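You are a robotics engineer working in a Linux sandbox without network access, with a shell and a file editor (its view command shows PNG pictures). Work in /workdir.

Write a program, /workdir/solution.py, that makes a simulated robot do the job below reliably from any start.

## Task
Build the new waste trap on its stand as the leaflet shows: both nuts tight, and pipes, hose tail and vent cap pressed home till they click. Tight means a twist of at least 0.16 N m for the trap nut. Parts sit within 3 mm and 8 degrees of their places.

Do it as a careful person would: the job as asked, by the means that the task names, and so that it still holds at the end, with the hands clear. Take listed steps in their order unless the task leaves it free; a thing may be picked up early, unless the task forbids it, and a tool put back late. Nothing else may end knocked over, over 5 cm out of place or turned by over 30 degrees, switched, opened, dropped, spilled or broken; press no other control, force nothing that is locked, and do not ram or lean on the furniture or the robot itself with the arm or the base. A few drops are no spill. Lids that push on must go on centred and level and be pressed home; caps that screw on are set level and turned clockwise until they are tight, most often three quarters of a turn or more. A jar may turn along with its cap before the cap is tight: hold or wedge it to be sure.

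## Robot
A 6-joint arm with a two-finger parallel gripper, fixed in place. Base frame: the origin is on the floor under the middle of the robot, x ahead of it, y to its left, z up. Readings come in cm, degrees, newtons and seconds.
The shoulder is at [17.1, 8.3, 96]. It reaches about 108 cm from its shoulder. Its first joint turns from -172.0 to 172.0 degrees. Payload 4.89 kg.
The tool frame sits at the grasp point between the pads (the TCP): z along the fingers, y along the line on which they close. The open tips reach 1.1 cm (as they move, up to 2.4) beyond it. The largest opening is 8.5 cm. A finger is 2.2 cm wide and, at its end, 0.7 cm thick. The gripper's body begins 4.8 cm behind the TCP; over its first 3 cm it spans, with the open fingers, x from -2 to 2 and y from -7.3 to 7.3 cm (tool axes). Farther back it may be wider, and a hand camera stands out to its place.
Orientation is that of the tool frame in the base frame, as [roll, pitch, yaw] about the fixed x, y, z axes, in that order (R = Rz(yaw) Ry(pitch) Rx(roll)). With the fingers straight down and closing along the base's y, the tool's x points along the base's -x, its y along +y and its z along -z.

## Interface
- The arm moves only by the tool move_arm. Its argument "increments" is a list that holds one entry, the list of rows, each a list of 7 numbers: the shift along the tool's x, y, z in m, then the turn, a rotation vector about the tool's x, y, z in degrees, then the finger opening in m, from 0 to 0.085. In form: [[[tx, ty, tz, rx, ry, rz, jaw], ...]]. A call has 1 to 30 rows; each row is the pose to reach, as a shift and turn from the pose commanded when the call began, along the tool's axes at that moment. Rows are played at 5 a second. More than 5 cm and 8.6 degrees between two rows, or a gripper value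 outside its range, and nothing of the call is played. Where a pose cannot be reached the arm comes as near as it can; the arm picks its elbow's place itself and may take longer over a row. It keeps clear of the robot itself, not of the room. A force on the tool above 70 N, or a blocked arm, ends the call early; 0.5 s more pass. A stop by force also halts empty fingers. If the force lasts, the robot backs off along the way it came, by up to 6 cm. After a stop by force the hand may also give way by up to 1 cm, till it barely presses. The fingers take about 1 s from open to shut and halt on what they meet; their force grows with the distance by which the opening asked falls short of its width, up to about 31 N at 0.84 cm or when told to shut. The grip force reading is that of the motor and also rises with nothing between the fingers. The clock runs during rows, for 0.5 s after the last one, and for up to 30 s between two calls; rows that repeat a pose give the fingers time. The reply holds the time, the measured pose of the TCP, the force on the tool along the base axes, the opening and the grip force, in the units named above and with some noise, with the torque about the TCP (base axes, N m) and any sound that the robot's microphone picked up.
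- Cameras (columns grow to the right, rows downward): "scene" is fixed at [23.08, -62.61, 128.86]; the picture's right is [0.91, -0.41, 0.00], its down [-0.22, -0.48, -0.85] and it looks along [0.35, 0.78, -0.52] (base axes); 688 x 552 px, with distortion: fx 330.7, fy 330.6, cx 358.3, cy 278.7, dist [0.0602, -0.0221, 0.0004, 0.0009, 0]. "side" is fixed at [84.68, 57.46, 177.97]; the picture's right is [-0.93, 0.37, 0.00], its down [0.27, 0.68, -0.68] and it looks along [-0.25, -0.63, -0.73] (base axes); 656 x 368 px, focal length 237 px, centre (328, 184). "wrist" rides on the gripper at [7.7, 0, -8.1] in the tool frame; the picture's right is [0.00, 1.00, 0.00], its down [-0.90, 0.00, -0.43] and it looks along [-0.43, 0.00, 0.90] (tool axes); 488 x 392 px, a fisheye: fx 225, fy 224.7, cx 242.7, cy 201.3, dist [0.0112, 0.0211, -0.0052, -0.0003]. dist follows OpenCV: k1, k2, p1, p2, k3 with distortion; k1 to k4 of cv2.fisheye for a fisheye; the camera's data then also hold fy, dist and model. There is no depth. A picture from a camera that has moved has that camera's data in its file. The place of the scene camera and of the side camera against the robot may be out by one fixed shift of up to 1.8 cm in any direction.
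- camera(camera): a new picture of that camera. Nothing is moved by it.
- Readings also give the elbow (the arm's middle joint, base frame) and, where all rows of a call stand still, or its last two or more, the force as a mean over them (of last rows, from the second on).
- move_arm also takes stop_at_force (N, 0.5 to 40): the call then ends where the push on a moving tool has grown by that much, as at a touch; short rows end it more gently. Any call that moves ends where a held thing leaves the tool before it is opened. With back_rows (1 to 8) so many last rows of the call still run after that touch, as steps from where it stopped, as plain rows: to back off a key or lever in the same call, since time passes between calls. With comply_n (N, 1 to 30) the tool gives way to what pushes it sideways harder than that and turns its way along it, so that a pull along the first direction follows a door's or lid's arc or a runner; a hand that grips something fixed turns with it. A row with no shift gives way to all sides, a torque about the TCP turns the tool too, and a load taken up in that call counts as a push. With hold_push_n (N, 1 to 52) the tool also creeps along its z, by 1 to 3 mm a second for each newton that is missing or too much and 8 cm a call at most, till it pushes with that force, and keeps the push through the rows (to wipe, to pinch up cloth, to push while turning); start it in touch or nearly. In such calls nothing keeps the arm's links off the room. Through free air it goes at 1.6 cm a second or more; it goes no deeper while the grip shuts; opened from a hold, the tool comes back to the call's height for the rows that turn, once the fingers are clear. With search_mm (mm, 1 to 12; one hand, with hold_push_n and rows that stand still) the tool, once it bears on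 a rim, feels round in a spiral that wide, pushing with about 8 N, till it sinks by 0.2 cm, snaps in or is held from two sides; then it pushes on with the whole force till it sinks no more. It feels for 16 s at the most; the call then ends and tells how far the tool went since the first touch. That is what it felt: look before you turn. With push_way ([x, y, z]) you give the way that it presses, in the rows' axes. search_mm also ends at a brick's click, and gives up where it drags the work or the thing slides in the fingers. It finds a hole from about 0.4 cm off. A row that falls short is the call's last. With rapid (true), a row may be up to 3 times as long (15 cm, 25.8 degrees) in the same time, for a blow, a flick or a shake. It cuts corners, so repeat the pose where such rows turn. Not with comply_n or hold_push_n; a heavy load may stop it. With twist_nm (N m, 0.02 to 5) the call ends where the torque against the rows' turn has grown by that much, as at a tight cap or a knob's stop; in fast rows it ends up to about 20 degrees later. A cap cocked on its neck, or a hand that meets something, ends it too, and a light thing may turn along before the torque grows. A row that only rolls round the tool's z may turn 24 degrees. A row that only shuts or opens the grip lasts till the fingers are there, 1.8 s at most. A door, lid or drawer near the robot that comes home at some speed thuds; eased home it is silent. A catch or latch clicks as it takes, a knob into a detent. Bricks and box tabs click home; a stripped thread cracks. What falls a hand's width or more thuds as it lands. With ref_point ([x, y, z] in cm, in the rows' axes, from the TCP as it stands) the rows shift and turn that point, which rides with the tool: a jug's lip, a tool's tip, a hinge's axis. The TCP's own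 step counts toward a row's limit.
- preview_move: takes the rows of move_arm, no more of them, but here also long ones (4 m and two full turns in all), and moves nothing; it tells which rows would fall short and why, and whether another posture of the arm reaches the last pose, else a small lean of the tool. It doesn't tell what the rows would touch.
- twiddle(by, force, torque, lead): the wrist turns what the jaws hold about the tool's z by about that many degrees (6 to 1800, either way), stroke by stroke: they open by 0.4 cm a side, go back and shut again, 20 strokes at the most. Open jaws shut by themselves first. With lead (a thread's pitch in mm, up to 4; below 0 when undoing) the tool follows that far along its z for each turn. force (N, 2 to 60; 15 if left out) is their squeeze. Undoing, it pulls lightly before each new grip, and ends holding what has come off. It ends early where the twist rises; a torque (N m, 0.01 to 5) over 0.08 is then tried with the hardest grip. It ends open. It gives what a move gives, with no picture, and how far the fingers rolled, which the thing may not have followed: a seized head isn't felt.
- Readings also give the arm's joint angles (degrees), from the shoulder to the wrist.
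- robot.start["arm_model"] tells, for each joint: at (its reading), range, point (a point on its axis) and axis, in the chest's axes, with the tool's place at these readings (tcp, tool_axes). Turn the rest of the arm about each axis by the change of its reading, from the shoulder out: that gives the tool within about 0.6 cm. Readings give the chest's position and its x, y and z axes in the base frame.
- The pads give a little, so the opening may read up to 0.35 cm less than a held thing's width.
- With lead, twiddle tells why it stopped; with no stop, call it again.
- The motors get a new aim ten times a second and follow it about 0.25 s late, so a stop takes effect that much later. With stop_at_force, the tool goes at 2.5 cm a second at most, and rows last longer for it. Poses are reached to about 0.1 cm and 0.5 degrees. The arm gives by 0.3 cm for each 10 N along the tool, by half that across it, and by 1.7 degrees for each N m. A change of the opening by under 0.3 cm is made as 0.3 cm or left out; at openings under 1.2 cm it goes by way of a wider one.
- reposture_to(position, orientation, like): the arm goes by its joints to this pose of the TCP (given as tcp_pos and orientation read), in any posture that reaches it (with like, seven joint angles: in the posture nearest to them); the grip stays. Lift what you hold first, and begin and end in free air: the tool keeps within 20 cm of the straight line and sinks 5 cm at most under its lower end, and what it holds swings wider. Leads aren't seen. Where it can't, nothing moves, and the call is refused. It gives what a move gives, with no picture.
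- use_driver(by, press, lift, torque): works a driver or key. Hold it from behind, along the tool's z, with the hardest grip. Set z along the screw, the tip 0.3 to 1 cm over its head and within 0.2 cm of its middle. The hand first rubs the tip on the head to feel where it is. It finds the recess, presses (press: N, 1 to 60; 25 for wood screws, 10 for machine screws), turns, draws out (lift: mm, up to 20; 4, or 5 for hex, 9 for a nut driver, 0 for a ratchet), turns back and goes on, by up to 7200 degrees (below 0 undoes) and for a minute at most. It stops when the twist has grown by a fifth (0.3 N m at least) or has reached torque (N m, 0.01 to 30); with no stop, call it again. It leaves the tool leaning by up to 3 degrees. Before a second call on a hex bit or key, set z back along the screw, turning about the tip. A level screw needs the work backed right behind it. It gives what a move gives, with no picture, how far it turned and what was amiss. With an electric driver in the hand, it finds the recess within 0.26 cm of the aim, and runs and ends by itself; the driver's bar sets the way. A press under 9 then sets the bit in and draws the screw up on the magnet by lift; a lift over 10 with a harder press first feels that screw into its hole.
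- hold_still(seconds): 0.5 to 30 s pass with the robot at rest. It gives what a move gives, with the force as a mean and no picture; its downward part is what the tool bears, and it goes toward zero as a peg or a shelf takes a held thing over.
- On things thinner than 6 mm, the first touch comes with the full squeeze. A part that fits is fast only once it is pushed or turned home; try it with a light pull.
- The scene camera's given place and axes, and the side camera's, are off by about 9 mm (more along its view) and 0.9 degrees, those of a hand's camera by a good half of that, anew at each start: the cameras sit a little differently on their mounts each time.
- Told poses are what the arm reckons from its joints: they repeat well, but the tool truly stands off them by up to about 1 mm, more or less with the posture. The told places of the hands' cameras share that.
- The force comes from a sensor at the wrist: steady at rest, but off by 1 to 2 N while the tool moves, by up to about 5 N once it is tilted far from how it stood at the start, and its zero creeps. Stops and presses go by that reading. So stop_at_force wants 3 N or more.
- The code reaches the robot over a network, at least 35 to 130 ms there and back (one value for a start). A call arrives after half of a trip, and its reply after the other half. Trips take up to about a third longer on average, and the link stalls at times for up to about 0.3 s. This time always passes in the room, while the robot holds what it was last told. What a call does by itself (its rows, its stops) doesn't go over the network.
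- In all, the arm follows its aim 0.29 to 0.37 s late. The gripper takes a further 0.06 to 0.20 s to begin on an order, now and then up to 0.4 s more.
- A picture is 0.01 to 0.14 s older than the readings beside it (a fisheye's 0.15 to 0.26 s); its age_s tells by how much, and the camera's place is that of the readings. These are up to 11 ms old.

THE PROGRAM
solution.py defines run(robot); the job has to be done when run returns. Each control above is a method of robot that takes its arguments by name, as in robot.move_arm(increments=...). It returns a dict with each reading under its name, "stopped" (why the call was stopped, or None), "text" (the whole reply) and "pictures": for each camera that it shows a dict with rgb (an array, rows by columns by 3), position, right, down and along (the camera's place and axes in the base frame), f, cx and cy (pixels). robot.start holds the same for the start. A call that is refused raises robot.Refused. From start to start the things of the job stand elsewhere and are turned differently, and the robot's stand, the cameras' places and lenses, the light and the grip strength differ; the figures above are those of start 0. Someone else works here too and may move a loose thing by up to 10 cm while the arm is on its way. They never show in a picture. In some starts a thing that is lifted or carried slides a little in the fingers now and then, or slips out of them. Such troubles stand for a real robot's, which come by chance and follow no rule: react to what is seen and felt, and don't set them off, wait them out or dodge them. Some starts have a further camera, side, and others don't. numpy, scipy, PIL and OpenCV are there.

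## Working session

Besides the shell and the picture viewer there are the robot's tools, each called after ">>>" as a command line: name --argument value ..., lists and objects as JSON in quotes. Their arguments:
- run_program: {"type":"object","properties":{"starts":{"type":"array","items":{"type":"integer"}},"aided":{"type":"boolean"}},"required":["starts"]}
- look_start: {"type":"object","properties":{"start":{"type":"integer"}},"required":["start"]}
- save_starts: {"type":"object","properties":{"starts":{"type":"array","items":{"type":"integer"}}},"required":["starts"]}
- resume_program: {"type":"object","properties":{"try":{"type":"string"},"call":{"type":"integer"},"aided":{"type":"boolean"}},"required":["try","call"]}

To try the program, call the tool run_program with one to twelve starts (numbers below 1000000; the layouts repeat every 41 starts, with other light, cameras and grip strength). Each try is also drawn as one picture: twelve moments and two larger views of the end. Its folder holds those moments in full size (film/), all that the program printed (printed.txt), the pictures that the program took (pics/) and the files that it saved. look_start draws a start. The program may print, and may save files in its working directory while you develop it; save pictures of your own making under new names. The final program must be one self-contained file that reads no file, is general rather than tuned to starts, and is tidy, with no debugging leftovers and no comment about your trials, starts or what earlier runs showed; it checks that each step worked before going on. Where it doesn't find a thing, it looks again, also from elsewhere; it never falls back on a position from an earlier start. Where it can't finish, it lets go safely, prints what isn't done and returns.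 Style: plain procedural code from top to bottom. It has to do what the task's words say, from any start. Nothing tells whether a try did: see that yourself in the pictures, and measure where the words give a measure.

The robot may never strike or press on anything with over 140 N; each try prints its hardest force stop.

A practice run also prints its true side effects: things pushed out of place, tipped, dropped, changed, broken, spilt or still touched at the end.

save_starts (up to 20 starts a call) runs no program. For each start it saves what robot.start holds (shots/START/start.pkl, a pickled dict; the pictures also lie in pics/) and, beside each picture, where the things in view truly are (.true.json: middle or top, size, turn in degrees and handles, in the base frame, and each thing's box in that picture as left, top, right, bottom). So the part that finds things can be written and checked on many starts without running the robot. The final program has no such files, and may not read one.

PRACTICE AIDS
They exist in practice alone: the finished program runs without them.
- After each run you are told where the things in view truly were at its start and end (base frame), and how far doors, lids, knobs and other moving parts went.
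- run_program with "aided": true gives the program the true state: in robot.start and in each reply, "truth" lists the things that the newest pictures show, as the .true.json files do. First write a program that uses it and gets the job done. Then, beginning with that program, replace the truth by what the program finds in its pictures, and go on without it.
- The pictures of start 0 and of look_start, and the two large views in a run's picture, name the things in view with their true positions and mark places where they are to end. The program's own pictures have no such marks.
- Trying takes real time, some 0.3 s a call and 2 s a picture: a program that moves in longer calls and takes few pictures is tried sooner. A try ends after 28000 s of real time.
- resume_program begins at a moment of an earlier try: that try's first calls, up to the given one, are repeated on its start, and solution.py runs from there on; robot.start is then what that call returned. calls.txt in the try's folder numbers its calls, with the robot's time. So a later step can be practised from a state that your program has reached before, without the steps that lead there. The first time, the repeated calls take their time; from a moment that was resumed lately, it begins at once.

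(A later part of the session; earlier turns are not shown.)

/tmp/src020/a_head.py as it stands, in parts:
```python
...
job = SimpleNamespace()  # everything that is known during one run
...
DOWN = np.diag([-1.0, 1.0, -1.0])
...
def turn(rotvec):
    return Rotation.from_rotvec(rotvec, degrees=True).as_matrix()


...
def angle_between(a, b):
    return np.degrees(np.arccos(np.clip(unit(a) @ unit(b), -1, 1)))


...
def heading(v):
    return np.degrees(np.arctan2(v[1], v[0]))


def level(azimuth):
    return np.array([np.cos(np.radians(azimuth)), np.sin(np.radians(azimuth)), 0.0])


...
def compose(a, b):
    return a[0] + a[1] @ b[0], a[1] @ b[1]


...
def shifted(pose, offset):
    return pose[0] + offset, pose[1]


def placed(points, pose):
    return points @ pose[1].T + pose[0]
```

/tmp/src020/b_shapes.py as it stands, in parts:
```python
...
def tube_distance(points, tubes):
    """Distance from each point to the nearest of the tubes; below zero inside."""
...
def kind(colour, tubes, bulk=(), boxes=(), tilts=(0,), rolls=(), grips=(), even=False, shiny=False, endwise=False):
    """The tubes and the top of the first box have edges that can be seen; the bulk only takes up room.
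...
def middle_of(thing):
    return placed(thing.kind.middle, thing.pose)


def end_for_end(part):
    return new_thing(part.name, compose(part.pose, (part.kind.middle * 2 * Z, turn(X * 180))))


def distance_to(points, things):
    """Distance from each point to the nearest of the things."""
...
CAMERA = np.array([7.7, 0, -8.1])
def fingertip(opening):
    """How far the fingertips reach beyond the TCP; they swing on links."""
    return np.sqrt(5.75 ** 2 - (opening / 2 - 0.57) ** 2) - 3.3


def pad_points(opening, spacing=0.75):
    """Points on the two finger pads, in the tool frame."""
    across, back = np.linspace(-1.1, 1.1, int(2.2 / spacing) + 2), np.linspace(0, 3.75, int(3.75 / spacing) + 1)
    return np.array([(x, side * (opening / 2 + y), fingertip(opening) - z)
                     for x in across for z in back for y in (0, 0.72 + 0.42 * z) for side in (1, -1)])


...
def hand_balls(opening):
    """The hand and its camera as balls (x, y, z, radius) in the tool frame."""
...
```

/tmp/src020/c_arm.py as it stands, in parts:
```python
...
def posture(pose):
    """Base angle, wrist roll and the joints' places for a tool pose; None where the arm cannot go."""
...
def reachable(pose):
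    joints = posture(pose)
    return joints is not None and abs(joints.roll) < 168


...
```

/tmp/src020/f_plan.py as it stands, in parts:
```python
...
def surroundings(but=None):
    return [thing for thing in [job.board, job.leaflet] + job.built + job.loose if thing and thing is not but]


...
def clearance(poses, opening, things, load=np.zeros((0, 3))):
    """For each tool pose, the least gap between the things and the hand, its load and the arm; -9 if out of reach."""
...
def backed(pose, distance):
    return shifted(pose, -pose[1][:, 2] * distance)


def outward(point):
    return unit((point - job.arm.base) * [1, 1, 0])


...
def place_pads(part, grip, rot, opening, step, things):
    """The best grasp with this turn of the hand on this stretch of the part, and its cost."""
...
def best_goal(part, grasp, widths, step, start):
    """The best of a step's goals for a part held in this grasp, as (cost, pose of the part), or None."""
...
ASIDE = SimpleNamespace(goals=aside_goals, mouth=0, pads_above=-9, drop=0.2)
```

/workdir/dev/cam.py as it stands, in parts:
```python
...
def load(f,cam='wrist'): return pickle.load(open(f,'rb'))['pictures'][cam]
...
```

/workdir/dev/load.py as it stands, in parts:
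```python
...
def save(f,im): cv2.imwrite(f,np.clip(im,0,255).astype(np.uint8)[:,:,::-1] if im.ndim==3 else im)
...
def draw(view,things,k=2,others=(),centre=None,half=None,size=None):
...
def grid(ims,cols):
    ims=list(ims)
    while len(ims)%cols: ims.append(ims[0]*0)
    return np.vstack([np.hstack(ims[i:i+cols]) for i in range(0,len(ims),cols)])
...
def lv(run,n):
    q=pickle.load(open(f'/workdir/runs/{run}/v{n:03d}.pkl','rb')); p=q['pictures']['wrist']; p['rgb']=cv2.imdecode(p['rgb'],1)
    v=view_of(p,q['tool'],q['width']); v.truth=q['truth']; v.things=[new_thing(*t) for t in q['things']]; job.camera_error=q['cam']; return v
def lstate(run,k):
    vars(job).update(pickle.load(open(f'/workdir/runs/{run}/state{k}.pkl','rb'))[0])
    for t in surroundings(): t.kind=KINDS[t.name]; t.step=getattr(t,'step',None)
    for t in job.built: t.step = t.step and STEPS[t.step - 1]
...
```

```bash
cd /workdir; cat dev/tr.py dev/load.py dev/tail.py; python3 dev/tr.py 020_start14 370 470 | cut -c1-200 | head -90
```

```text
import sys,re
# tr.py run [context] : troubles with context
run=sys.argv[1]; n=int(sys.argv[2]) if len(sys.argv)>2 else 4
L=open(f'/workdir/runs/{run}/log.txt').read().split('\n')
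def sh(l):
    l=re.sub(r' +',' ',l); l=l.replace('stopped in row','row').replace('the force on the tool changed by as much as was asked; the commanded pose now lies on the r','FORCE').replace('the commanded pose is now the measured one','').replace('the tool went since the first touch:','went')
    return re.sub(r'(?<![\d])0\.','.',l)[:170]
L2=[]
for l in L:
    if not L2 or l!=L2[-1]: L2.append(l)
L=L2
if len(sys.argv)>3:
    a,b=int(sys.argv[2]),int(sys.argv[3])
    for l in L:
        if l and a<=int(l.split()[0])<=b and not (len(sys.argv)>4 and re.search(sys.argv[4],l)): print(sh(l))
else:
    last=-1
    for i,l in enumerate(L):
        if 'TROUBLE' in l:
            for j in range(max(last+1,i-n),i+1): print(sh(L[j]))
            print(); last=i
import glob,pickle,sys,time
for _f in sorted(glob.glob('/workdir/src/*.py')): exec(compile(open(_f).read(),_f,'exec'))
exec(open('/workdir/dev/tail.py').read()); D.quiet=True
measure_arm(pickle.load(open('/workdir/shots/0/start.pkl','rb')))
np.set_printoptions(precision=2,suppress=True,linewidth=160)
def save(f,im): cv2.imwrite(f,np.clip(im,0,255).astype(np.uint8)[:,:,::-1] if im.ndim==3 else im)
def rpose(r): return np.array(r['tcp_pos'],float),Rotation.from_euler('xyz',r['orientation'],degrees=True).as_matrix()
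def loadview(f):
    q=pickle.load(open(f,'rb')); p=q['pictures']['wrist']
    if 'reading' in q and 'tcp_pos' in q['reading']: v=view_of(p,rpose(q['reading']),q['reading']['grip_width'])
    else:
        v=view_of(p,None,8.5); v.tool=compose(v.told,invert((np.array([7.7,0,-8.1]),np.array([[0,1,0],[-.9,0,-.43],[-.43,0,.9]]).T)))
    v.truth=q.get('truth'); return v
def thing(name,pose): return SimpleNamespace(name=name,kind=KINDS.get(name),pose=pose)
def draw(view,things,k=2,others=(),centre=None,half=None,size=None):
    im=np.clip(view.rgb,0,255).astype(np.uint8)
    if centre is not None:
        c=project(view,np.array(centre)); k=size/(2*half*225/np.linalg.norm(camera_of(view)[0]-centre)); M=np.array([[k,0,size/2-k*c[0]],[0,k,size/2-k*c[1]]]); sh=(size,size)
    else: M=np.array([[k,0,(k-1)/2],[0,k,(k-1)/2]]); sh=(int(im.shape[1]*k),int(im.shape[0]*k))
    im=cv2.warpAffine(im,M,sh,flags=cv2.INTER_CUBIC)
    for t in things:
        P,a,o=expected_edges(t,view,solid_of(x for x in list(things)+list(others) if x is not t and x.name!='board'))
        if len(P):
            for q,s in zip(project(view,P)@M[:,:2].T+M[:,2],o): cv2.circle(im,(int(q[0]*16),int(q[1]*16)),14,(255,0,255) if s else (0,90,255),-1,cv2.LINE_AA,4)
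    return im
def grid(ims,cols):
    ims=list(ims)
    while len(ims)%cols: ims.append(ims[0]*0)
    return np.vstack([np.hstack(ims[i:i+cols]) for i in range(0,len(ims),cols)])
SURVEYS=(1,2,4,7,12,13,24,26,28,31,37,40)
TRUE={'seal':'red seal','nut':'trap nut','inlet pipe':'inlet pipe','outlet tee':'outlet tee','check valve':'blue check valve','vent float':'yellow vent float','hose tail':'hose tail','vent cap':'vent cap','gasket':'waste gasket','bowl':'waste bowl','strainer':'basket strainer','stand':'trap bend stand','board':'teal work board','leaflet':'waste trap leaflet'}
def survey_views(s): return [loadview(f'/workdir/runs/010_start{s}/v_{k}.pkl') for k in range(10)]
def truths(vs):
    out={}
    for v in vs:
        for t in v.truth: out[(t['name'],)+((round(t['centre'][1]/3),) if t['name'] in('red seal','trap nut') else ())]=t
    return list(out.values())
PARTS=['seal','seal','nut','nut','inlet pipe','outlet tee','check valve','vent float','hose tail','vent cap','gasket','bowl','strainer']
def setup(s):
    cal=pickle.load(open('/tmp/cal.pkl','rb')); vs=survey_views(s); job.camera_error=cal[s][0]
    job.board,job.stand=[new_thing(n,p) for n,p in zip(('board','stand'),cal[s][1:])]; job.board.pose[0][2]=job.stand.pose[0][2]-STAND_HEIGHT; job.leaflet=find_leaflet(vs); return vs
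def err(p,T):
    m=middle_of(p); t=min((t for t in T if t['name']==TRUE[p.name]),key=lambda t:np.linalg.norm(m-t['centre']))
    tilt=angle_between(p.pose[1][:,2],Z); dt=tilt-t['tilt']
    if p.kind.even: dt=min(dt,180-tilt-t['tilt'],key=abs)
    return m-t['centre']+Z*.12,dt,t

def lv(run,n):
    q=pickle.load(open(f'/workdir/runs/{run}/v{n:03d}.pkl','rb')); p=q['pictures']['wrist']; p['rgb']=cv2.imdecode(p['rgb'],1)
    v=view_of(p,q['tool'],q['width']); v.truth=q['truth']; v.things=[new_thing(*t) for t in q['things']]; job.camera_error=q['cam']; return v
def lstate(run,k):
    vars(job).update(pickle.load(open(f'/workdir/runs/{run}/state{k}.pkl','rb'))[0])
    for t in surroundings(): t.kind=KINDS[t.name]; t.step=getattr(t,'step',None)
    for t in job.built: t.step = t.step and STEPS[t.step - 1]
job.misses=[]; job.held=None


import pickle, time, os
np.set_printoptions(precision=2, suppress=True, linewidth=200)
D = SimpleNamespace(n=0, calls=0, truth=[], t=0, t0=time.time(), quiet=False)
TRUE={'seal':'red seal','nut':'trap nut','inlet pipe':'inlet pipe','outlet tee':'outlet tee','check valve':'blue check valve','vent float':'yellow vent float','hose tail':'hose tail','vent cap':'vent cap','gasket':'waste gasket','bowl':'waste bowl','strainer':'basket strainer','stand':'trap bend stand','board':'teal work board','leaflet':'waste trap leaflet'}
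def dfmt(v):
    if isinstance(v, (float, np.floating)): return '%.2f' % v
    if isinstance(v, tuple): return '(' + ' '.join(dfmt(x) for x in v) + ')'
    return str(v)
def dlog(*a):
    if not D.quiet:
        with open('log.txt', 'a') as f: f.write('%5.0f v%d ' % (D.t, D.n) + ' '.join(dfmt(x) for x in a) + '\n')
def dreply(r):
    D.calls += 1; D.t = r['time']
    extra = [l for l in r['text'].split('\n') if l.startswith('heard') or l.startswith('the tool went') or 'short' in l[:60]]
    if r.get('stopped') or extra: dlog('    >', str(r.get('stopped'))[:110], *[e[:150] for e in extra], job.pose[0], job.force)
def dview(r):
    if 'heard' in r['text']: dlog('    > camera', r['text'][-60:])
    D.calls += 1; D.n += 1; D.truth = r.get('truth') or []
    p = r['pictures']['wrist']
    pickle.dump(dict(pictures={'wrist': {**p, 'rgb': cv2.imencode('.png', p['rgb'])[1]}}, tool=job.pose, width=job.width, truth=D.truth, cam=job.camera_error,
                     things=[(t.name, t.pose) for t in surroundings()]), open('v%03d.pkl' % D.n, 'wb'))
def dtruth(part):
    m = middle_of(part); ts = [t for t in D.truth if t['name'] == TRUE[part.name]]
    if not ts: return ''
    t = min(ts, key=lambda t: np.linalg.norm(m - t['centre']))
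    return 'ERR %s tilt %s yaw %s' % (m - t['centre'], t['tilt'], t['yaw'])
def dpart(tag, p):
    dlog(tag, p.name, middle_of(p), 'tilt %.1f' % angle_between(p.pose[1][:, 2], Z), 'sh', getattr(p, 'share', -1), 'n', getattr(p, 'seen', -1), 'm %.0f' % getattr(p, 'merit', -1), dtruth(p))
def dheld(part, best):
    dlog('  held', (middle_of(best) - middle_of(part)) @ job.pose[1], rotvec_of(best.pose[1] @ part.pose[1].T) @ job.pose[1], 'sh', best.share, 'n', best.seen, dtruth(best))
def dplan(tag, pl):
    if pl is None: return dlog(tag, None)
    a, b = compose(pl.pose, pl.grasp), compose(pl.goal, pl.grasp)
    dlog(tag, pl.cost, 'lean %.0f/%.0f' % (angle_between(a[1][:, 2], -Z), angle_between(b[1][:, 2], -Z)), pl.widths, 'tcp', pl.grasp[0], 'cam el %.0f' % (90 - angle_between(pl.grasp[1] @ CAMERA, Z)))
def dstep(step):
    dlog('=====', step.title, 'call', D.calls - 1, 'real %.0f' % (time.time() - D.t0))
    for t in job.built: t.step = t.step and [s.title for s in STEPS].index(t.step.title) + 1
    pickle.dump(({k: v for k, v in vars(job).items() if k != 'robot'}, D.n, D.calls), open('state%d.pkl' % (D.calls - 1), 'wb'))
    for t in job.built: t.step = t.step and STEPS[t.step - 1]
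def dresume(robot):
    if 'arm_model' in robot.start or not os.path.exists('/workdir/resume.pkl'): return False
    state, D.n, D.calls = pickle.load(open('/workdir/resume.pkl', 'rb')); vars(job).update(state); job.stand_spot = getattr(job, 'stand_spot', job.stand.pose[0])
    for t in surroundings(): t.kind = KINDS[t.name]
    for t in job.built: t.step = t.step and STEPS[t.step - 1]
    try: build()
    except Trouble as e: print('STOP', e)
    return True
 371 v53 stroke 174.95 .29 [ .01 .05 -.75]
 380 v55 built .82 371.00 [88.1 5.93 86.01] -.06
 380 v55 inspect nut [88.08 1.32 85.78] tilt 1.0 sh .76 n 221 m 50 ERR [-.02 -.08 -.22] tilt 0 yaw -89.0
 380 v55 off [-.01 -.01 -1.03] 1.02
 380 v55 ===== inlet pipe call 201 real 748
 392 v57 review inlet pipe [92.86 24.46 76.8 ] tilt 84.9 sh .92 n 410 m 113 ERR [-.04 -.04 . ] tilt 85 yaw 70.0
 392 v57 plan aside 4.27 lean 16/60 (5.20 6.70) tcp [ .08 -1.33 8.15] cam el 44
 415 v58 before grasp .94 139
 415 v58 final inlet pipe [92.87 24.47 76.78] tilt 84.6 sh .93 n 548 m 113 ERR [-.03 -.03 -.02] tilt 85 yaw 70.0
 421 v58 grip inlet pipe 5.20 5.15
 423 v59 held [-.04 .05 -.03] [-.16 .09 .33] sh .97 n 79 ERR [ .03 .03 -.08] tilt 85 yaw 69.0
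 423 v59 aside 2.24 [74.41 16.9 75.99] 30.00
 443 v59 > row 7: FORCEo [72.28 18.88 83.7 ] [-1.3 -.9 .9]
 461 v61 review vent cap [ 99.44 -13.88 75.69] tilt 90.0 sh .87 n 110 m 41 ERR [ .04 .02 -.01] tilt 90 yaw -88.0
 461 v61 review hose tail [ 96.7 -19.78 77.4 ] tilt 104.9 sh .31 n 113 m -0 ERR [-21.4 -7.78 1.9 ] tilt 90 yaw 18.0
 461 v61 plan aside 5.05 lean 15/75 (3.50 5.00) tcp [-1.66 . .91] cam el -59
```

```bash
cd /workdir; python3 dev/tr.py 020_start14 0 380 'stroke|peck|short|aim|held|built|off |> row' | cut -c1-170 | head -70; cat > /tmp/q.py <<'E'
exec(open('/workdir/dev/load.py').read())
for n in range(1,66):
    v=lv('020_start14',n)
    for t in v.truth:
        if t['name']=='hose tail': print(n,t['centre'],t['tilt'],t['yaw'], v.tool[0])
E
python3 /tmp/q.py
```

```text
 54 v15 bench [-.49 .33 -.34] [-.18 -.3 .3 ] [82.65 5.98 75.04] [88.11 5.97 86.01] (.95 535 735.38) [105.85 11.58 73.92]
 54 v15 found seal [73.15 10.56 76.48] tilt .0 sh .90 n 424 m 73 ERR [ .05 -.04 -.02] tilt 0 yaw -90.0
 54 v15 found seal [73.15 1.36 76.48] tilt .0 sh .88 n 427 m 70 ERR [ .05 -.04 -.02] tilt 0 yaw -90.0
 54 v15 found check valve [ 69.1 -22.73 76.31] tilt .0 sh .96 n 144 m 26 ERR [ . -.03 -.09] tilt 0 yaw -137.0
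 54 v15 found vent float [ 80.51 -18.45 76.13] tilt .0 sh .89 n 202 m 27 ERR [ .01 -.05 -.17] tilt 0 yaw 71.0
 54 v15 found outlet tee [ 87.54 -32.92 77.12] tilt 89.2 sh .90 n 380 m 62 ERR [-.06 -.02 .02] tilt 90 yaw -154.0
 54 v15 found inlet pipe [92.89 24.46 76.8 ] tilt 84.5 sh .90 n 724 m 95 ERR [-.01 -.04 -. ] tilt 85 yaw 70.0
 54 v15 found strainer [82.63 27.16 76.84] tilt .0 sh .86 n 276 m 72 ERR [ .03 -.04 -.16] tilt 0 yaw -179.0
 54 v15 found bowl [74.23 40.96 77.34] tilt .0 sh .86 n 340 m 148 ERR [ .03 -.04 -.06] tilt 0 yaw -141.0
 54 v15 found vent cap [ 99.4 -13.89 75.69] tilt 90.0 sh .84 n 277 m 38 ERR [ . .01 -.01] tilt 90 yaw -88.0
 54 v15 found hose tail [ 96.95 -19.81 76.48] tilt 90.0 sh .80 n 358 m 55 ERR [ .05 -.01 -.02] tilt 90 yaw 98.0
 54 v15 found nut [76.13 -9.67 76.06] tilt .0 sh .83 n 581 m 83 ERR [ .03 -.07 -.04] tilt 0 yaw -95.0
 54 v15 found nut [77.54 19.97 76.01] tilt .4 sh .85 n 619 m 89 ERR [ .04 -.03 -.09] tilt 0 yaw 2.0
 54 v15 found gasket [73.15 29.46 76.39] tilt .0 sh .81 n 459 m 60 ERR [ .05 -.04 -.11] tilt 0 yaw -90.0
 54 v15 ===== inlet seal call 31 real 100
 70 v17 review seal [73.11 10.56 76.48] tilt .0 sh .95 n 178 m 77 ERR [ .01 -.04 -.02] tilt 0 yaw -90.0
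 70 v17 plan 1.51 lean 0/0 (.62 2.12) tcp [-.37 1.85 2.94] cam el 46
 76 v18 before grasp .92 87
 76 v18 final seal [73.12 10.57 76.48] tilt .0 sh .93 n 265 m 75 ERR [ .02 -.03 -.02] tilt 0 yaw -90.0
 82 v18 grip seal .62 .51
 93 v21 > row 11: FORCE [87.78 12.52 88.64] [. .2 1. ]
 105 v24 inspect seal [88.14 10.52 86.08] tilt 1.2 sh .93 n 157 m 50 ERR [ .04 -.08 -.02] tilt 0 yaw -91.0
 105 v24 ===== outlet seal call 58 real 183
 114 v26 review seal [73.12 1.36 76.48] tilt .0 sh .94 n 179 m 76 ERR [ .02 -.04 -.02] tilt 0 yaw -90.0
 114 v26 plan 1.51 lean 0/0 (.62 2.12) tcp [-.25 1.87 2.94] cam el 46
 118 v27 before grasp .92 86
 118 v27 final seal [73.12 1.37 76.48] tilt .0 sh .93 n 265 m 74 ERR [ .02 -.03 -.02] tilt 0 yaw -90.0
 124 v27 grip seal .62 .55
 136 v30 > row 11: FORCE [87.84 3.22 88.6 ] [.1 . 1.5]
 148 v33 inspect seal [88.1 1.32 86.11] tilt 1.3 sh .96 n 155 m 53 ERR [ . -.08 .01] tilt 0 yaw -90.0
 148 v33 ===== inlet nut call 85 real 257
 158 v35 review nut [77.49 19.96 76.01] tilt .4 sh .74 n 250 m 70 ERR [-.01 -.04 -.09] tilt 0 yaw 2.0
 158 v35 plan .20 lean 0/0 (5.72 7.22) tcp [. . 2.57] cam el 46
 160 v36 before grasp .73 127
 160 v36 final nut [77.48 19.97 76.01] tilt .4 sh .74 n 377 m 65 ERR [-.02 -.03 -.09] tilt 0 yaw 2.0
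 165 v36 grip nut 5.72 5.66
 178 v39 > row 13: FORCE [88.08 10.63 88.34] [-1.2 1.4 .8]
 189 v42 inspect nut [88.09 10.58 86.69] tilt .3 sh .75 n 222 m 47 ERR [-.01 -.02 -.21] tilt 0 yaw 1.0
 197 v42 grip nut 5.72 5.69
 213 v42 grip nut 5.72 5.62
 229 v42 grip nut 5.72 5.73
 244 v42 grip nut 5.72 5.73
 249 v42 > row 19: the torque grew by the amount asked;  [88.09 10.6 87.18] [-.7 -.4 1.2]
 261 v44 inspect nut [88.1 10.55 85.84] tilt .7 sh .81 n 219 m 56 ERR [-. -.05 -.16] tilt 0 yaw 7.0
 261 v44 ===== outlet nut call 143 real 497
 270 v46 review nut [76.09 -9.64 76.06] tilt .0 sh .74 n 246 m 73 ERR [-.01 -.04 -.04] tilt 0 yaw -95.0
 270 v46 plan .20 lean 0/0 (5.72 7.22) tcp [-. . 2.57] cam el 46
 275 v47 before grasp .75 123
 275 v47 final nut [76.1 -9.66 76.06] tilt .0 sh .75 n 369 m 72 ERR [-. -.06 -.04] tilt 0 yaw -95.0
 281 v47 grip nut 5.72 5.73
 293 v50 > row 12: FORCE [88.15 1.3 88.46] [-.3 -.8 .9]
 304 v53 inspect nut [88.1 1.33 86.67] tilt .6 sh .73 n 221 m 45 ERR [-. -.07 -.23] tilt 0 yaw -95.0
 315 v53 grip nut 5.72 5.73
 331 v53 grip nut 5.72 5.69
 347 v53 grip nut 5.72 5.69
 364 v53 grip nut 5.72 5.73
 368 v53 > row 19: the torque grew by the amount asked;  [88.12 1.37 87.34] [-.1 .2 1.2]
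 380 v55 inspect nut [88.08 1.32 85.78] tilt 1.0 sh .76 n 221 m 50 ERR [-.02 -.08 -.22] tilt 0 yaw -89.0
 380 v55 ===== inlet pipe call 201 real 748
1 [96.9, -19.8, 76.5] 90 98.0 [ 51.95  15.04 106.71]
2 [96.9, -19.8, 76.5] 90 98.0 [ 84.44 -20.49  94.24]
3 [96.9, -19.8, 76.5] 90 98.0 [ 85.85 -22.36  94.25]
4 [96.9, -19.8, 76.5] 90 98.0 [85.74  0.72 93.16]
5 [96.9, -19.8, 76.5] 90 98.0 [86.48  6.35 94.26]
6 [96.9, -19.8, 76.5] 90 98.0 [85.33 33.64 94.15]
7 [96.9, -19.8, 76.5] 90 98.0 [82.52 34.77 94.38]
8 [96.9, -19.8, 76.5] 90 98.0 [85.51 37.45 94.27]
9 [96.9, -19.8, 76.5] 90 98.0 [85.65 14.37 93.16]
10 [96.9, -19.8, 76.5] 90 98.0 [ 85.87 -18.63  94.28]
11 [96.9, -19.8, 76.5] 90 98.0 [75.33  7.62 92.84]
12 [96.9, -19.8, 76.5] 90 98.0 [88.13  5.94 93.02]
13 [96.9, -19.8, 76.5] 90 98.0 [88.14  5.97 93.05]
14 [96.9, -19.8, 76.5] 90 98.0 [88.15  5.96 92.96]
15 [96.9, -19.8, 76.5] 90 98.0 [88.09  5.96 93.02]
16 [96.9, -19.8, 76.5] 90 98.0 [73.14 10.52 83.44]
17 [96.9, -19.8, 76.5] 90 98.0 [73.14 10.51 83.44]
18 [96.9, -19.8, 76.5] 90 98.0 [72.8  12.43 85.05]
19 [118.1, -12.0, 75.5] 90 18.0 [72.76 12.45 82.99]
20 [118.1, -12.0, 75.5] 90 18.0 [87.74 12.59 92.98]
21 [118.1, -12.0, 75.5] 90 18.0 [87.88 12.43 89.78]
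22 [118.1, -12.0, 75.5] 90 18.0 [87.78 12.52 88.64]
23 [118.1, -12.0, 75.5] 90 18.0 [88.1  10.58 93.43]
24 [118.1, -12.0, 75.5] 90 18.0 [88.09 10.58 93.31]
25 [118.1, -12.0, 75.5] 90 18.0 [73.13  1.41 83.48]
26 [118.1, -12.0, 75.5] 90 18.0 [73.17  1.35 83.48]
27 [118.1, -12.0, 75.5] 90 18.0 [72.83  3.26 84.94]
28 [118.1, -12.0, 75.5] 90 18.0 [72.86  3.28 83.04]
29 [118.1, -12.0, 75.5] 90 18.0 [87.92  3.4  92.92]
30 [118.1, -12.0, 75.5] 90 18.0 [87.89  3.23 89.75]
31 [118.1, -12.0, 75.5] 90 18.0 [87.84  3.22 88.6 ]
32 [118.1, -12.0, 75.5] 90 18.0 [88.1   1.3  93.33]
33 [118.1, -12.0, 75.5] 90 18.0 [88.08  1.31 93.33]
34 [118.1, -12.0, 75.5] 90 18.0 [77.55 20.1  83.  ]
35 [118.1, -12.0, 75.5] 90 18.0 [77.53 19.92 82.99]
36 [118.1, -12.0, 75.5] 90 18.0 [77.52 19.97 83.59]
37 [118.1, -12.0, 75.5] 90 18.0 [77.49 19.97 81.52]
38 [118.1, -12.0, 75.5] 90 18.0 [88.11 10.61 93.02]
39 [118.1, -12.0, 75.5] 90 18.0 [88.1  10.53 89.91]
40 [118.1, -12.0, 75.5] 90 18.0 [88.08 10.63 88.34]
41 [118.1, -12.0, 75.5] 90 18.0 [88.07 10.62 94.35]
42 [118.1, -12.0, 75.5] 90 18.0 [88.07 10.64 94.32]
43 [118.1, -12.0, 75.5] 90 18.0 [88.06 10.52 94.25]
44 [118.1, -12.0, 75.5] 90 18.0 [88.13 10.59 94.35]
45 [118.1, -12.0, 75.5] 90 18.0 [76.13 -9.69 83.04]
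46 [118.1, -12.0, 75.5] 90 18.0 [76.12 -9.64 83.03]
47 [118.1, -12.0, 75.5] 90 18.0 [76.11 -9.63 83.64]
48 [118.1, -12.0, 75.5] 90 18.0 [76.16 -9.7  81.69]
49 [118.1, -12.0, 75.5] 90 18.0 [88.15  1.39 93.2 ]
50 [118.1, -12.0, 75.5] 90 18.0 [88.16  1.31 90.03]
51 [118.1, -12.0, 75.5] 90 18.0 [88.15  1.3  88.46]
52 [118.1, -12.0, 75.5] 90 18.0 [88.09  1.37 94.41]
53 [118.1, -12.0, 75.5] 90 18.0 [88.14  1.32 94.38]
54 [118.1, -12.0, 75.5] 90 18.0 [88.11  1.33 94.34]
55 [118.1, -12.0, 75.5] 90 18.0 [88.11  1.36 94.26]
56 [118.1, -12.0, 75.5] 90 18.0 [92.83 24.43 83.87]
57 [118.1, -12.0, 75.5] 90 18.0 [92.98 24.46 83.78]
58 [118.1, -12.0, 75.5] 90 18.0 [95.91 23.69 84.59]
59 [118.1, -12.0, 75.5] 90 18.0 [97.02 24.91 82.86]
60 [118.1, -12.0, 75.5] 90 18.0 [ 97.06 -13.47  82.23]
61 [118.1, -12.0, 75.5] 90 18.0 [ 96.97 -13.62  82.22]
62 [118.1, -12.0, 75.5] 90 18.0 [ 97.27 -13.96  83.18]
63 [118.1, -12.0, 75.5] 90 18.0 [ 98.85 -13.89  81.37]
64 [118.1, -12.0, 75.5] 90 18.0 [74.66 19.79 86.72]
65 [118.1, -12.0, 75.5] 90 18.0 [74.64 19.87 86.8 ]
```

```bash
cd /workdir; cat > /tmp/q.py <<'E'
exec(open('/workdir/dev/load.py').read())
print(job.arm)
import glob
print(sorted(glob.glob('/workdir/runs/020_start14/state*')))
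lstate('020_start14',201)
print(job.arm, job.board.pose[0], job.leaflet.pose[0], heading(job.leaflet.pose[1][:,0]))
for lean in range(30,95,5):
    best=None
    for r in np.arange(90,125,0.25):
        tip=job.arm.base*[1,1,0]+level(-10)*r+Z*75.0
        for spin in (0,180,90,-90):
            rot=turn(np.cross(outward(tip),Z)*lean)@turn(Z*(spin-10))@DOWN
            pose=(tip-rot[:,2]*fingertip(3.0),rot)
            if reachable(pose): best=(r,spin,clearance([pose],4,[job.board])[0]) if best is None or r>best[0] or clearance([pose],4,[job.board])[0]>best[2] else best
    print(lean,best)
print(np.linalg.norm((np.array([118.1,-12,0])-job.arm.base)[:2]))
E
python3 /tmp/q.py; ls runs/020_start14 | grep -v '^v' | head -30; ls runs/020_start14/film
```

```text
namespace(base=array([ 5.99,  0.  , 96.  ]), side=np.float64(13.402439999999999), upper=np.float64(42.49817208980796), fore=np.float64(39.193900936938284), knuckle=np.float64(10.005455), hand=np.float64(24.210613))
['/workdir/runs/020_start14/state1039.pkl', '/workdir/runs/020_start14/state1160.pkl', '/workdir/runs/020_start14/state1222.pkl', '/workdir/runs/020_start14/state1313.pkl', '/workdir/runs/020_start14/state143.pkl', '/workdir/runs/020_start14/state1432.pkl', '/workdir/runs/020_start14/state1494.pkl', '/workdir/runs/020_start14/state1615.pkl', '/workdir/runs/020_start14/state201.pkl', '/workdir/runs/020_start14/state31.pkl', '/workdir/runs/020_start14/state337.pkl', '/workdir/runs/020_start14/state402.pkl', '/workdir/runs/020_start14/state429.pkl', '/workdir/runs/020_start14/state456.pkl', '/workdir/runs/020_start14/state58.pkl', '/workdir/runs/020_start14/state599.pkl', '/workdir/runs/020_start14/state718.pkl', '/workdir/runs/020_start14/state833.pkl', '/workdir/runs/020_start14/state85.pkl', '/workdir/runs/020_start14/state894.pkl']
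namespace(base=array([ 5.99,  0.  , 96.  ]), side=np.float64(13.401414999999998), upper=np.float64(42.50046569431135), fore=np.float64(39.20413808884885), knuckle=np.float64(10.003274000000001), hand=np.float64(24.206951000000004)) [82.65  5.98 75.04] [105.85  11.58  73.92] -6.001880020393357
30 (np.float64(103.75), 0, np.float64(0.595973259050643))
35 (np.float64(105.0), 0, np.float64(0.5101192311410667))
40 (np.float64(106.25), 0, np.float64(0.42841271604758013))
45 (np.float64(107.25), 0, np.float64(0.11178791499027074))
50 (np.float64(107.75), 90, np.float64(-0.961096986508986))
55 (np.float64(108.25), -90, np.float64(-1.2231849961246724))
60 (np.float64(108.25), 0, np.float64(-3.8432229301750596))
65 (np.float64(108.0), 0, np.float64(-5.527105360776119))
70 (np.float64(107.5), 0, np.float64(-7.9915547844513615))
75 (np.float64(106.5), 90, np.float64(-8.488664612543303))
80 (np.float64(105.5), 0, np.float64(-8.723951868345367))
85 (np.float64(104.0), 0, np.float64(-7.830531969992606))
90 (np.float64(102.5), 0, np.float64(-8.612657489482837))
112.750397338546
calls.txt
film
film.png
log.txt
pics
printed.txt
solution.py
state1039.pkl
state1160.pkl
state1222.pkl
state1313.pkl
state143.pkl
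state1432.pkl
state1494.pkl
state1615.pkl
state201.pkl
state31.pkl
state337.pkl
state402.pkl
state429.pkl
state456.pkl
state58.pkl
state599.pkl
state718.pkl
state833.pkl
state85.pkl
state894.pkl
00_0s.png
01_87s.png
02_189s.png
03_387s.png
04_770s.png
05_1087s.png
06_1676s.png
07_2300s.png
08_2989s.png
09_3518s.png
10_4135s.png
11_4643s.png
```

```bash
cd /workdir; python3 dev/tr.py 020_start40 0 2000 'stroke|peck|short|aim|held|built|off |> row|grip|before|final|inspect' | cut -c1-150 | grep -i 'bowl\|=====\|TROUB\|plan aside' | head -50; cat > /tmp/q.py <<'E'
exec(open('/workdir/dev/load.py').read())
lstate('020_start40',203)
v=lv('020_start40',57)
for t in v.things: print(t.name, middle_of(t) if t.kind.solid.size else t.pose[0], angle_between(t.pose[1][:,2],Z), heading(t.pose[1][:,2]))
ims=[draw(lv('020_start40',n),[t for t in lv('020_start40',n+1).things if t.name=='bowl'],k=1.3) for n in (56,57)]
save('/tmp/a.png',grid(ims,2))
E
python3 /tmp/q.py
```

```text
 54 v15 found bowl [97.12 49.9 76.25] tilt 60.5 sh .69 n 518 m 69 ERR [ .02 -.1 -.25] tilt 59 yaw -20.0
 54 v15 ===== inlet seal call 31 real 107
 115 v24 ===== outlet seal call 60 real 200
 157 v33 ===== inlet nut call 87 real 282
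 270 v44 ===== outlet nut call 145 real 537
 382 v55 ===== inlet pipe call 203 real 795
 392 v57 review bowl [97.14 49.94 76.27] tilt 58.5 sh .71 n 286 m 83 ERR [ .04 -.06 -.23] tilt 59 yaw -20.0
 392 v57 plan aside None
 595 v77 ===== outlet tee call 325 real 1306
 723 v96 ===== check valve call 393 real 1534
 770 v105 ===== vent float call 420 real 1611
 820 v114 ===== hose tail call 447 real 1692
 892 v125 ===== vent cap call 487 real 1813
 959 v136 ===== gasket call 525 real 1922
 1005 v145 ===== bowl call 553 real 2003
 1015 v147 review bowl [97.14 49.94 76.21] tilt 58.3 sh .59 n 252 m 75 ERR [ .04 -.06 -.29] tilt 59 yaw -20.0
 1015 v147 refound bowl [97.14 49.95 76.21] tilt 58.3 sh .59 n 252 m 75 ERR [ .04 -.05 -.29] tilt 59 yaw -20.0
 1028 v149 review bowl [97.14 49.94 76.21] tilt 58.6 sh .55 n 257 m 66 ERR [ .04 -.06 -.29] tilt 59 yaw -20.0
 1028 v149 refound bowl [97.14 49.93 76.22] tilt 58.7 sh .55 n 257 m 65 ERR [ .04 -.07 -.28] tilt 59 yaw -20.0
 1028 v149 plan aside None
 1040 v151 review bowl [97.1 49.95 76.22] tilt 58.3 sh .60 n 257 m 70 ERR [ . -.05 -.28] tilt 59 yaw -20.0
 1040 v151 refound bowl [97.11 49.95 76.21] tilt 58.4 sh .60 n 260 m 69 ERR [ .01 -.05 -.29] tilt 59 yaw -20.0
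 1040 v151 plan aside None
 1053 v153 review bowl [97.11 49.93 76.25] tilt 58.0 sh .59 n 252 m 74 ERR [ .01 -.07 -.25] tilt 59 yaw -20.0
 1053 v153 refound bowl [97.1 49.92 76.26] tilt 58.1 sh .59 n 253 m 74 ERR [-. -.08 -.24] tilt 59 yaw -20.0
 1066 v155 review bowl [97.16 49.95 76.19] tilt 58.3 sh .61 n 257 m 76 ERR [ .06 -.05 -.31] tilt 59 yaw -20.0
 1066 v155 refound bowl [97.16 49.96 76.19] tilt 58.2 sh .61 n 257 m 77 ERR [ .06 -.04 -.31] tilt 59 yaw -20.0
 1066 v155 plan aside None
 1080 v157 review bowl [97.12 49.93 76.23] tilt 58.6 sh .56 n 260 m 68 ERR [ .02 -.07 -.27] tilt 59 yaw -20.0
 1080 v157 refound bowl [97.12 49.93 76.24] tilt 58.6 sh .57 n 260 m 68 ERR [ .02 -.07 -.26] tilt 59 yaw -20.0
 1080 v157 plan aside None
 1092 v159 review bowl [97.16 49.95 76.18] tilt 58.5 sh .59 n 260 m 70 ERR [ .06 -.05 -.32] tilt 59 yaw -20.0
 1092 v159 refound bowl [97.15 49.95 76.16] tilt 58.6 sh .58 n 263 m 70 ERR [ .05 -.05 -.34] tilt 59 yaw -20.0
 1104 v161 review bowl [97.13 49.95 76.21] tilt 58.6 sh .58 n 256 m 74 ERR [ .03 -.05 -.29] tilt 59 yaw -20.0
 1104 v161 refound bowl [97.13 49.95 76.2 ] tilt 58.6 sh .57 n 259 m 73 ERR [ .03 -.05 -.3 ] tilt 59 yaw -20.0
 1104 v161 plan aside None
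 1118 v163 review bowl [97.13 49.94 76.2 ] tilt 58.5 sh .59 n 261 m 68 ERR [ .03 -.06 -.3 ] tilt 59 yaw -20.0
 1118 v163 refound bowl [97.12 49.9 76.47] tilt 59.3 sh .64 n 277 m 67 ERR [ .02 -.1 -.03] tilt 59 yaw -20.0
 1118 v163 plan aside None
 1131 v165 review bowl [97.13 49.91 76.4 ] tilt 59.4 sh .69 n 276 m 74 ERR [ .03 -.09 -.1 ] tilt 59 yaw -20.0
 1138 v167 review bowl [97.14 49.95 76.2 ] tilt 58.2 sh .62 n 254 m 75 ERR [ .04 -.05 -.3 ] tilt 59 yaw -20.0
 1138 v167 plan aside None
 1146 v169 review bowl [97.13 49.91 76.39] tilt 59.3 sh .68 n 276 m 72 ERR [ .03 -.09 -.11] tilt 59 yaw -20.0
 1153 v171 review bowl [97.09 49.88 76.46] tilt 58.9 sh .65 n 277 m 67 ERR [-.01 -.12 -.04] tilt 59 yaw -20.0
 1153 v171 plan aside None
 1161 v173 review bowl [97.1 49.89 76.49] tilt 59.2 sh .62 n 276 m 66 ERR [-. -.11 -.01] tilt 59 yaw -20.0
 1169 v175 review bowl [97.11 49.88 76.49] tilt 59.1 sh .64 n 276 m 66 ERR [ .01 -.12 -.01] tilt 59 yaw -20.0
 1169 v175 plan aside None
 1169 v175 TROUBLE the bowl cannot be taken in a way that suits its place
 1196 v178 ===== bowl call 628 real 2308
board [75.91 21.69 76.71] 0.00022484092907069207 49.99089427857096
leaflet [99.95 18.68 73.89] 0.00011459665254114654 0.0
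stand [83.08 15.85 80.81] 0.00011460619338392394 -89.99929369137395
seal [83.08 20.45 86.  ] 0.00011460937348835132 -47.902746951435745
seal [83.07 11.25 86.  ] 0.00011459665254114654 139.97616066483084
nut [83.08 20.45 85.83] 0.00011460937348835132 146.43593681082444
nut [83.07 11.25 85.83] 0.00011459665254114654 0.0
check valve [72.96  3.91 76.28] 0.00011459665254114654 -40.5607222471177
vent float [ 94.22 -21.47  74.9 ] 97.13924678075604 -179.12477677695284
outlet tee [ 73.07 -19.85  77.08] 89.64049174227559 163.8535153065296
inlet pipe [77.95 39.72 76.76] 84.40236736251536 -96.58980421863438
strainer [65.58 49.99 76.81] 0.00011459665254114654 -35.98298281186756
hose tail [64.88 -9.57 76.44] 90.00000046623529 -91.49401990306738
vent cap [63.38 -2.39 76.55] 0.00011459665254114654 -99.56709764133838
gasket [68.09 39.38 76.43] 0.06942020119776697 1.8908608844690644
bowl [97.12 49.9  76.25] 60.454829821619555 6.709130334923208
```

View /tmp/a.png

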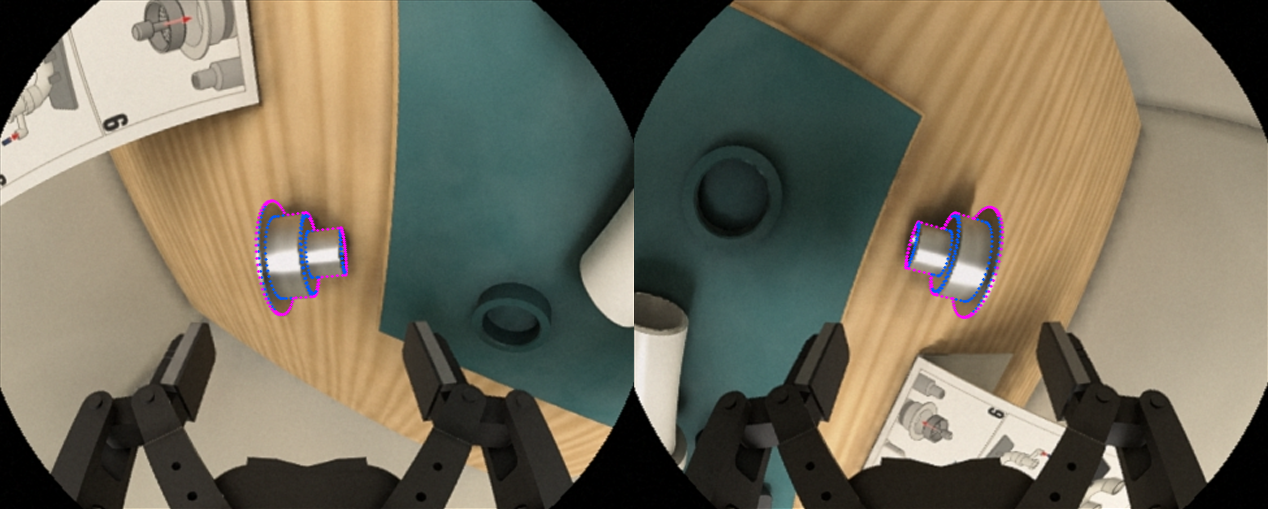

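```bash
cd /workdir; cat > /tmp/dbg.py <<'E'
def why(part, step, show=None):
    twins = [part] + [end_for_end(part)] * part.kind.even
    tries = [(cost + 0.4 * (room < 1), twin, rot, grip, min(grip[2] + room, 8.5))
             for twin in twins for cost, rot, grip in ways_to_grip(twin) for room in (1.5, 0.7)[:1 + (grip[2] < 7.8)]]
    things = surroundings(but=part)
    near = [thing for thing in things if distance_to(middle_of(part)[None], [thing])[0] < 12]
    import collections; C=collections.Counter()
    for cost, twin, rot, grip, opening in sorted(tries, key=lambda entry: entry[0]):
        W=twin.pose[1] @ rot
        tag='c%.1f lean %.0f az %.0f slant %.0f w %.1f o %.1f camel %.0f'%(cost,angle_between(W[:,2],-Z),heading(W[:,2]),angle_between(rot[:,2],-Z),grip[2],opening,90-angle_between(W@CAMERA,Z))
        if not reachable((middle_of(part), W)): C['reach0']+=1; continue
        pads = place_pads(twin, grip, rot, opening, step, near)
        if not pads: C['pads']+=1; show and print(tag,'pads'); continue
        grasp, tool = pads[1], compose(twin.pose, pads[1])
        gaps = np.append(clearance([backed(tool, back) for back in (0, 2, 4, 6)], opening, things),
                         clearance([tool, shifted(tool, Z * 4)], grip[2], things))
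        links = hand_balls(round(grip[2], 1))[len(pad_points(1)):]
        if gaps.min() < 0.12: C['gap']+=1; show and print(tag,'gaps',gaps); continue
        if (tube_distance(placed(links[:, :3], grasp), part.kind.solid) < links[:, 3] + 0.2).any(): C['links']+=1; show and print(tag,'links'); continue
        goal = best_goal(part, grasp, (grip[2], opening), step, tool)
        C['ok' if goal else 'goal']+=1; show and print(tag,'goal',goal and goal[0], posture(tool).spare)
    print(dict(C))
E
cat > /tmp/q.py <<'E'
exec(open('/workdir/dev/load.py').read()); exec(open('/tmp/dbg.py').read())
lstate('020_start40',203)
b=[p for p in job.loose if p.name=='bowl'][0]
v=lv('020_start40',58)
b.pose=[t for t in v.things if t.name=='bowl'][0].pose
print(middle_of(b))
why(b,ASIDE,1)
E
python3 /tmp/q.py
```

```text
[97.14 49.94 76.27]
c2.3 lean 49 az 27 slant 105 w 8.0 o 8.5 camel 77 gaps [-3.93 -3.57 -2.2  -1.4  -3.93 -1.41]
c2.7 lean 49 az 27 slant 105 w 5.8 o 7.3 camel 77 gaps [-3.2  -2.46 -1.12 -1.01 -3.2  -1.55]
c2.8 lean 55 az 44 slant 105 w 8.0 o 8.5 camel 64 gaps [-4.98 -5.12 -5.12 -3.93 -4.98 -4.16]
c3.0 lean 42 az 55 slant 90 w 8.0 o 8.5 camel 10 gaps [-9.   -9.    0.67  1.38 -9.   -9.  ]
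c3.1 lean 49 az 27 slant 105 w 5.8 o 6.5 camel 77 gaps [-3.2  -2.46 -1.12 -1.01 -3.2  -1.55]
c3.1 lean 49 az 27 slant 105 w 3.2 o 4.7 camel 77 gaps [-1.75 -0.71 -0.39  0.12 -1.75 -0.85]
c3.2 lean 47 az 7 slant 105 w 8.0 o 8.5 camel -0 gaps [-9.    1.01  2.38  3.15 -9.   -9.  ]
c3.2 lean 55 az 44 slant 105 w 5.8 o 7.3 camel 64 gaps [-4.87 -5.63 -5.03 -4.79 -4.87 -4.83]
c3.4 lean 63 az 22 slant 120 w 8.0 o 8.5 camel 67 gaps [-4.3  -4.66 -3.86 -2.97 -4.3  -2.17]
c3.4 lean 49 az 27 slant 105 w 8.0 o 8.5 camel -1 gaps [-3.93 -3.57 -2.2  -1.4  -3.93 -1.41]
c3.4 lean 42 az 55 slant 90 w 5.8 o 7.3 camel 10 gaps [-2.4  -1.52 -0.9   0.28 -2.4   1.65]
c3.5 lean 49 az 27 slant 105 w 3.2 o 3.9 camel 77 gaps [-1.75 -0.71 -0.39  0.12 -1.75 -0.85]
c3.6 lean 47 az 7 slant 105 w 5.8 o 7.3 camel -0 gaps [-0.82  0.52  1.9   2.68 -0.82  3.16]
c3.6 lean 55 az 44 slant 105 w 5.8 o 6.5 camel 64 gaps [-4.87 -5.63 -5.03 -4.79 -4.87 -4.83]
c3.6 lean 55 az 44 slant 105 w 3.2 o 4.7 camel 64 pads
c3.8 lean 63 az 22 slant 120 w 5.8 o 7.3 camel 67 gaps [-4.99 -4.63 -4.49 -3.4  -4.99 -2.29]
c3.8 lean 49 az 27 slant 105 w 5.8 o 7.3 camel -1 gaps [-3.19 -2.45 -1.11 -1.   -3.19 -1.56]
c3.8 lean 42 az 55 slant 90 w 5.8 o 6.5 camel 10 gaps [-2.4  -1.52 -0.9   0.28 -2.4   1.65]
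c3.8 lean 42 az 55 slant 90 w 3.2 o 4.7 camel 10 pads
c3.9 lean 68 az 35 slant 120 w 8.0 o 8.5 camel 57 gaps [-5.86 -5.28 -4.89 -4.43 -5.86 -5.47]
c3.9 lean 55 az 44 slant 105 w 8.0 o 8.5 camel -4 gaps [-4.98 -5.12 -5.12 -3.93 -4.98 -4.16]
c4.0 lean 47 az 7 slant 105 w 3.2 o 4.7 camel -0 gaps [-1.56 -0.34  1.03  2.61 -1.56  2.42]
c4.0 lean 47 az 7 slant 105 w 5.8 o 6.5 camel -0 gaps [-0.82  0.52  1.9   2.68 -0.82  3.16]
c4.0 lean 55 az 44 slant 105 w 3.2 o 3.9 camel 64 pads
c4.2 lean 63 az 22 slant 120 w 5.8 o 6.5 camel 67 gaps [-4.99 -4.63 -4.49 -3.4  -4.99 -2.29]
c4.2 lean 63 az 22 slant 120 w 3.2 o 4.7 camel 67 gaps [-5.1  -5.   -3.85 -2.82 -5.1  -2.47]
c4.2 lean 49 az 27 slant 105 w 3.2 o 4.7 camel -1 gaps [-1.87 -1.31 -0.85  0.01 -1.87 -0.93]
c4.2 lean 49 az 27 slant 105 w 5.8 o 6.5 camel -1 gaps [-3.19 -2.45 -1.11 -1.   -3.19 -1.56]
c4.2 lean 42 az 55 slant 90 w 3.2 o 3.9 camel 10 pads
c4.3 lean 62 az 7 slant 120 w 8.0 o 8.5 camel -15 gaps [-9.   -5.1  -4.56 -3.97 -9.   -1.26]
c4.3 lean 68 az 35 slant 120 w 5.8 o 7.3 camel 57 gaps [-5.82 -5.58 -5.04 -5.24 -5.82 -3.25]
c4.3 lean 55 az 44 slant 105 w 5.8 o 7.3 camel -4 gaps [-4.88 -5.64 -5.05 -4.78 -4.88 -4.84]
c4.4 lean 47 az 7 slant 105 w 3.2 o 3.9 camel -0 gaps [-1.56 -0.34  1.03  2.61 -1.56  2.42]
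c4.4 lean 63 az 22 slant 120 w 8.0 o 8.5 camel -16 gaps [-4.3  -4.66 -3.86 -2.97 -4.3  -2.17]
c4.6 lean 63 az 22 slant 120 w 3.2 o 3.9 camel 67 gaps [-5.1  -5.   -3.85 -2.82 -5.1  -2.47]
c4.6 lean 49 az 27 slant 105 w 3.2 o 3.9 camel -1 gaps [-1.87 -1.31 -0.85  0.01 -1.87 -0.93]
c4.7 lean 62 az 7 slant 120 w 5.8 o 7.3 camel -15 gaps [-4.77 -3.68 -4.03 -2.79 -4.77 -3.78]
c4.7 lean 68 az 35 slant 120 w 5.8 o 6.5 camel 57 gaps [-5.82 -5.58 -5.04 -5.24 -5.82 -3.25]
c4.7 lean 68 az 35 slant 120 w 3.2 o 4.7 camel 57 pads
c4.7 lean 55 az 44 slant 105 w 3.2 o 4.7 camel -4 pads
c4.7 lean 55 az 44 slant 105 w 5.8 o 6.5 camel -4 gaps [-4.88 -5.64 -5.05 -4.78 -4.88 -4.84]
c4.8 lean 63 az 22 slant 120 w 5.8 o 7.3 camel -16 gaps [-5.1  -4.64 -4.5  -3.35 -5.1  -2.31]
c5.0 lean 68 az 35 slant 120 w 8.0 o 8.5 camel -17 gaps [-5.86 -5.28 -4.89 -4.43 -5.86 -5.47]
c5.1 lean 62 az 7 slant 120 w 3.2 o 4.7 camel -15 gaps [-4.66 -4.11 -2.83 -2.32 -4.66 -4.29]
c5.1 lean 62 az 7 slant 120 w 5.8 o 6.5 camel -15 gaps [-4.77 -3.68 -4.03 -2.79 -4.77 -3.78]
c5.1 lean 68 az 35 slant 120 w 3.2 o 3.9 camel 57 pads
c5.1 lean 55 az 44 slant 105 w 3.2 o 3.9 camel -4 pads
c5.2 lean 63 az 22 slant 120 w 3.2 o 4.7 camel -16 gaps [-5.09 -5.01 -3.74 -2.85 -5.09 -2.49]
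c5.2 lean 63 az 22 slant 120 w 5.8 o 6.5 camel -16 gaps [-5.1  -4.64 -4.5  -3.35 -5.1  -2.31]
c5.4 lean 68 az 35 slant 120 w 5.8 o 7.3 camel -17 gaps [-5.81 -5.43 -5.17 -5.11 -5.81 -3.2 ]
c5.5 lean 62 az 7 slant 120 w 3.2 o 3.9 camel -15 gaps [-4.66 -4.11 -2.83 -2.32 -4.66 -4.29]
c5.6 lean 63 az 22 slant 120 w 3.2 o 3.9 camel -16 gaps [-5.04 -5.06 -3.83 -2.89 -5.04 -2.52]
c5.8 lean 68 az 35 slant 120 w 5.8 o 6.5 camel -17 gaps [-5.88 -5.63 -5.02 -5.3  -5.88 -3.23]
c5.8 lean 68 az 35 slant 120 w 3.2 o 4.7 camel -17 pads
c6.2 lean 68 az 35 slant 120 w 3.2 o 3.9 camel -17 pads
{'reach0': 415, 'gap': 45, 'pads': 10}
```

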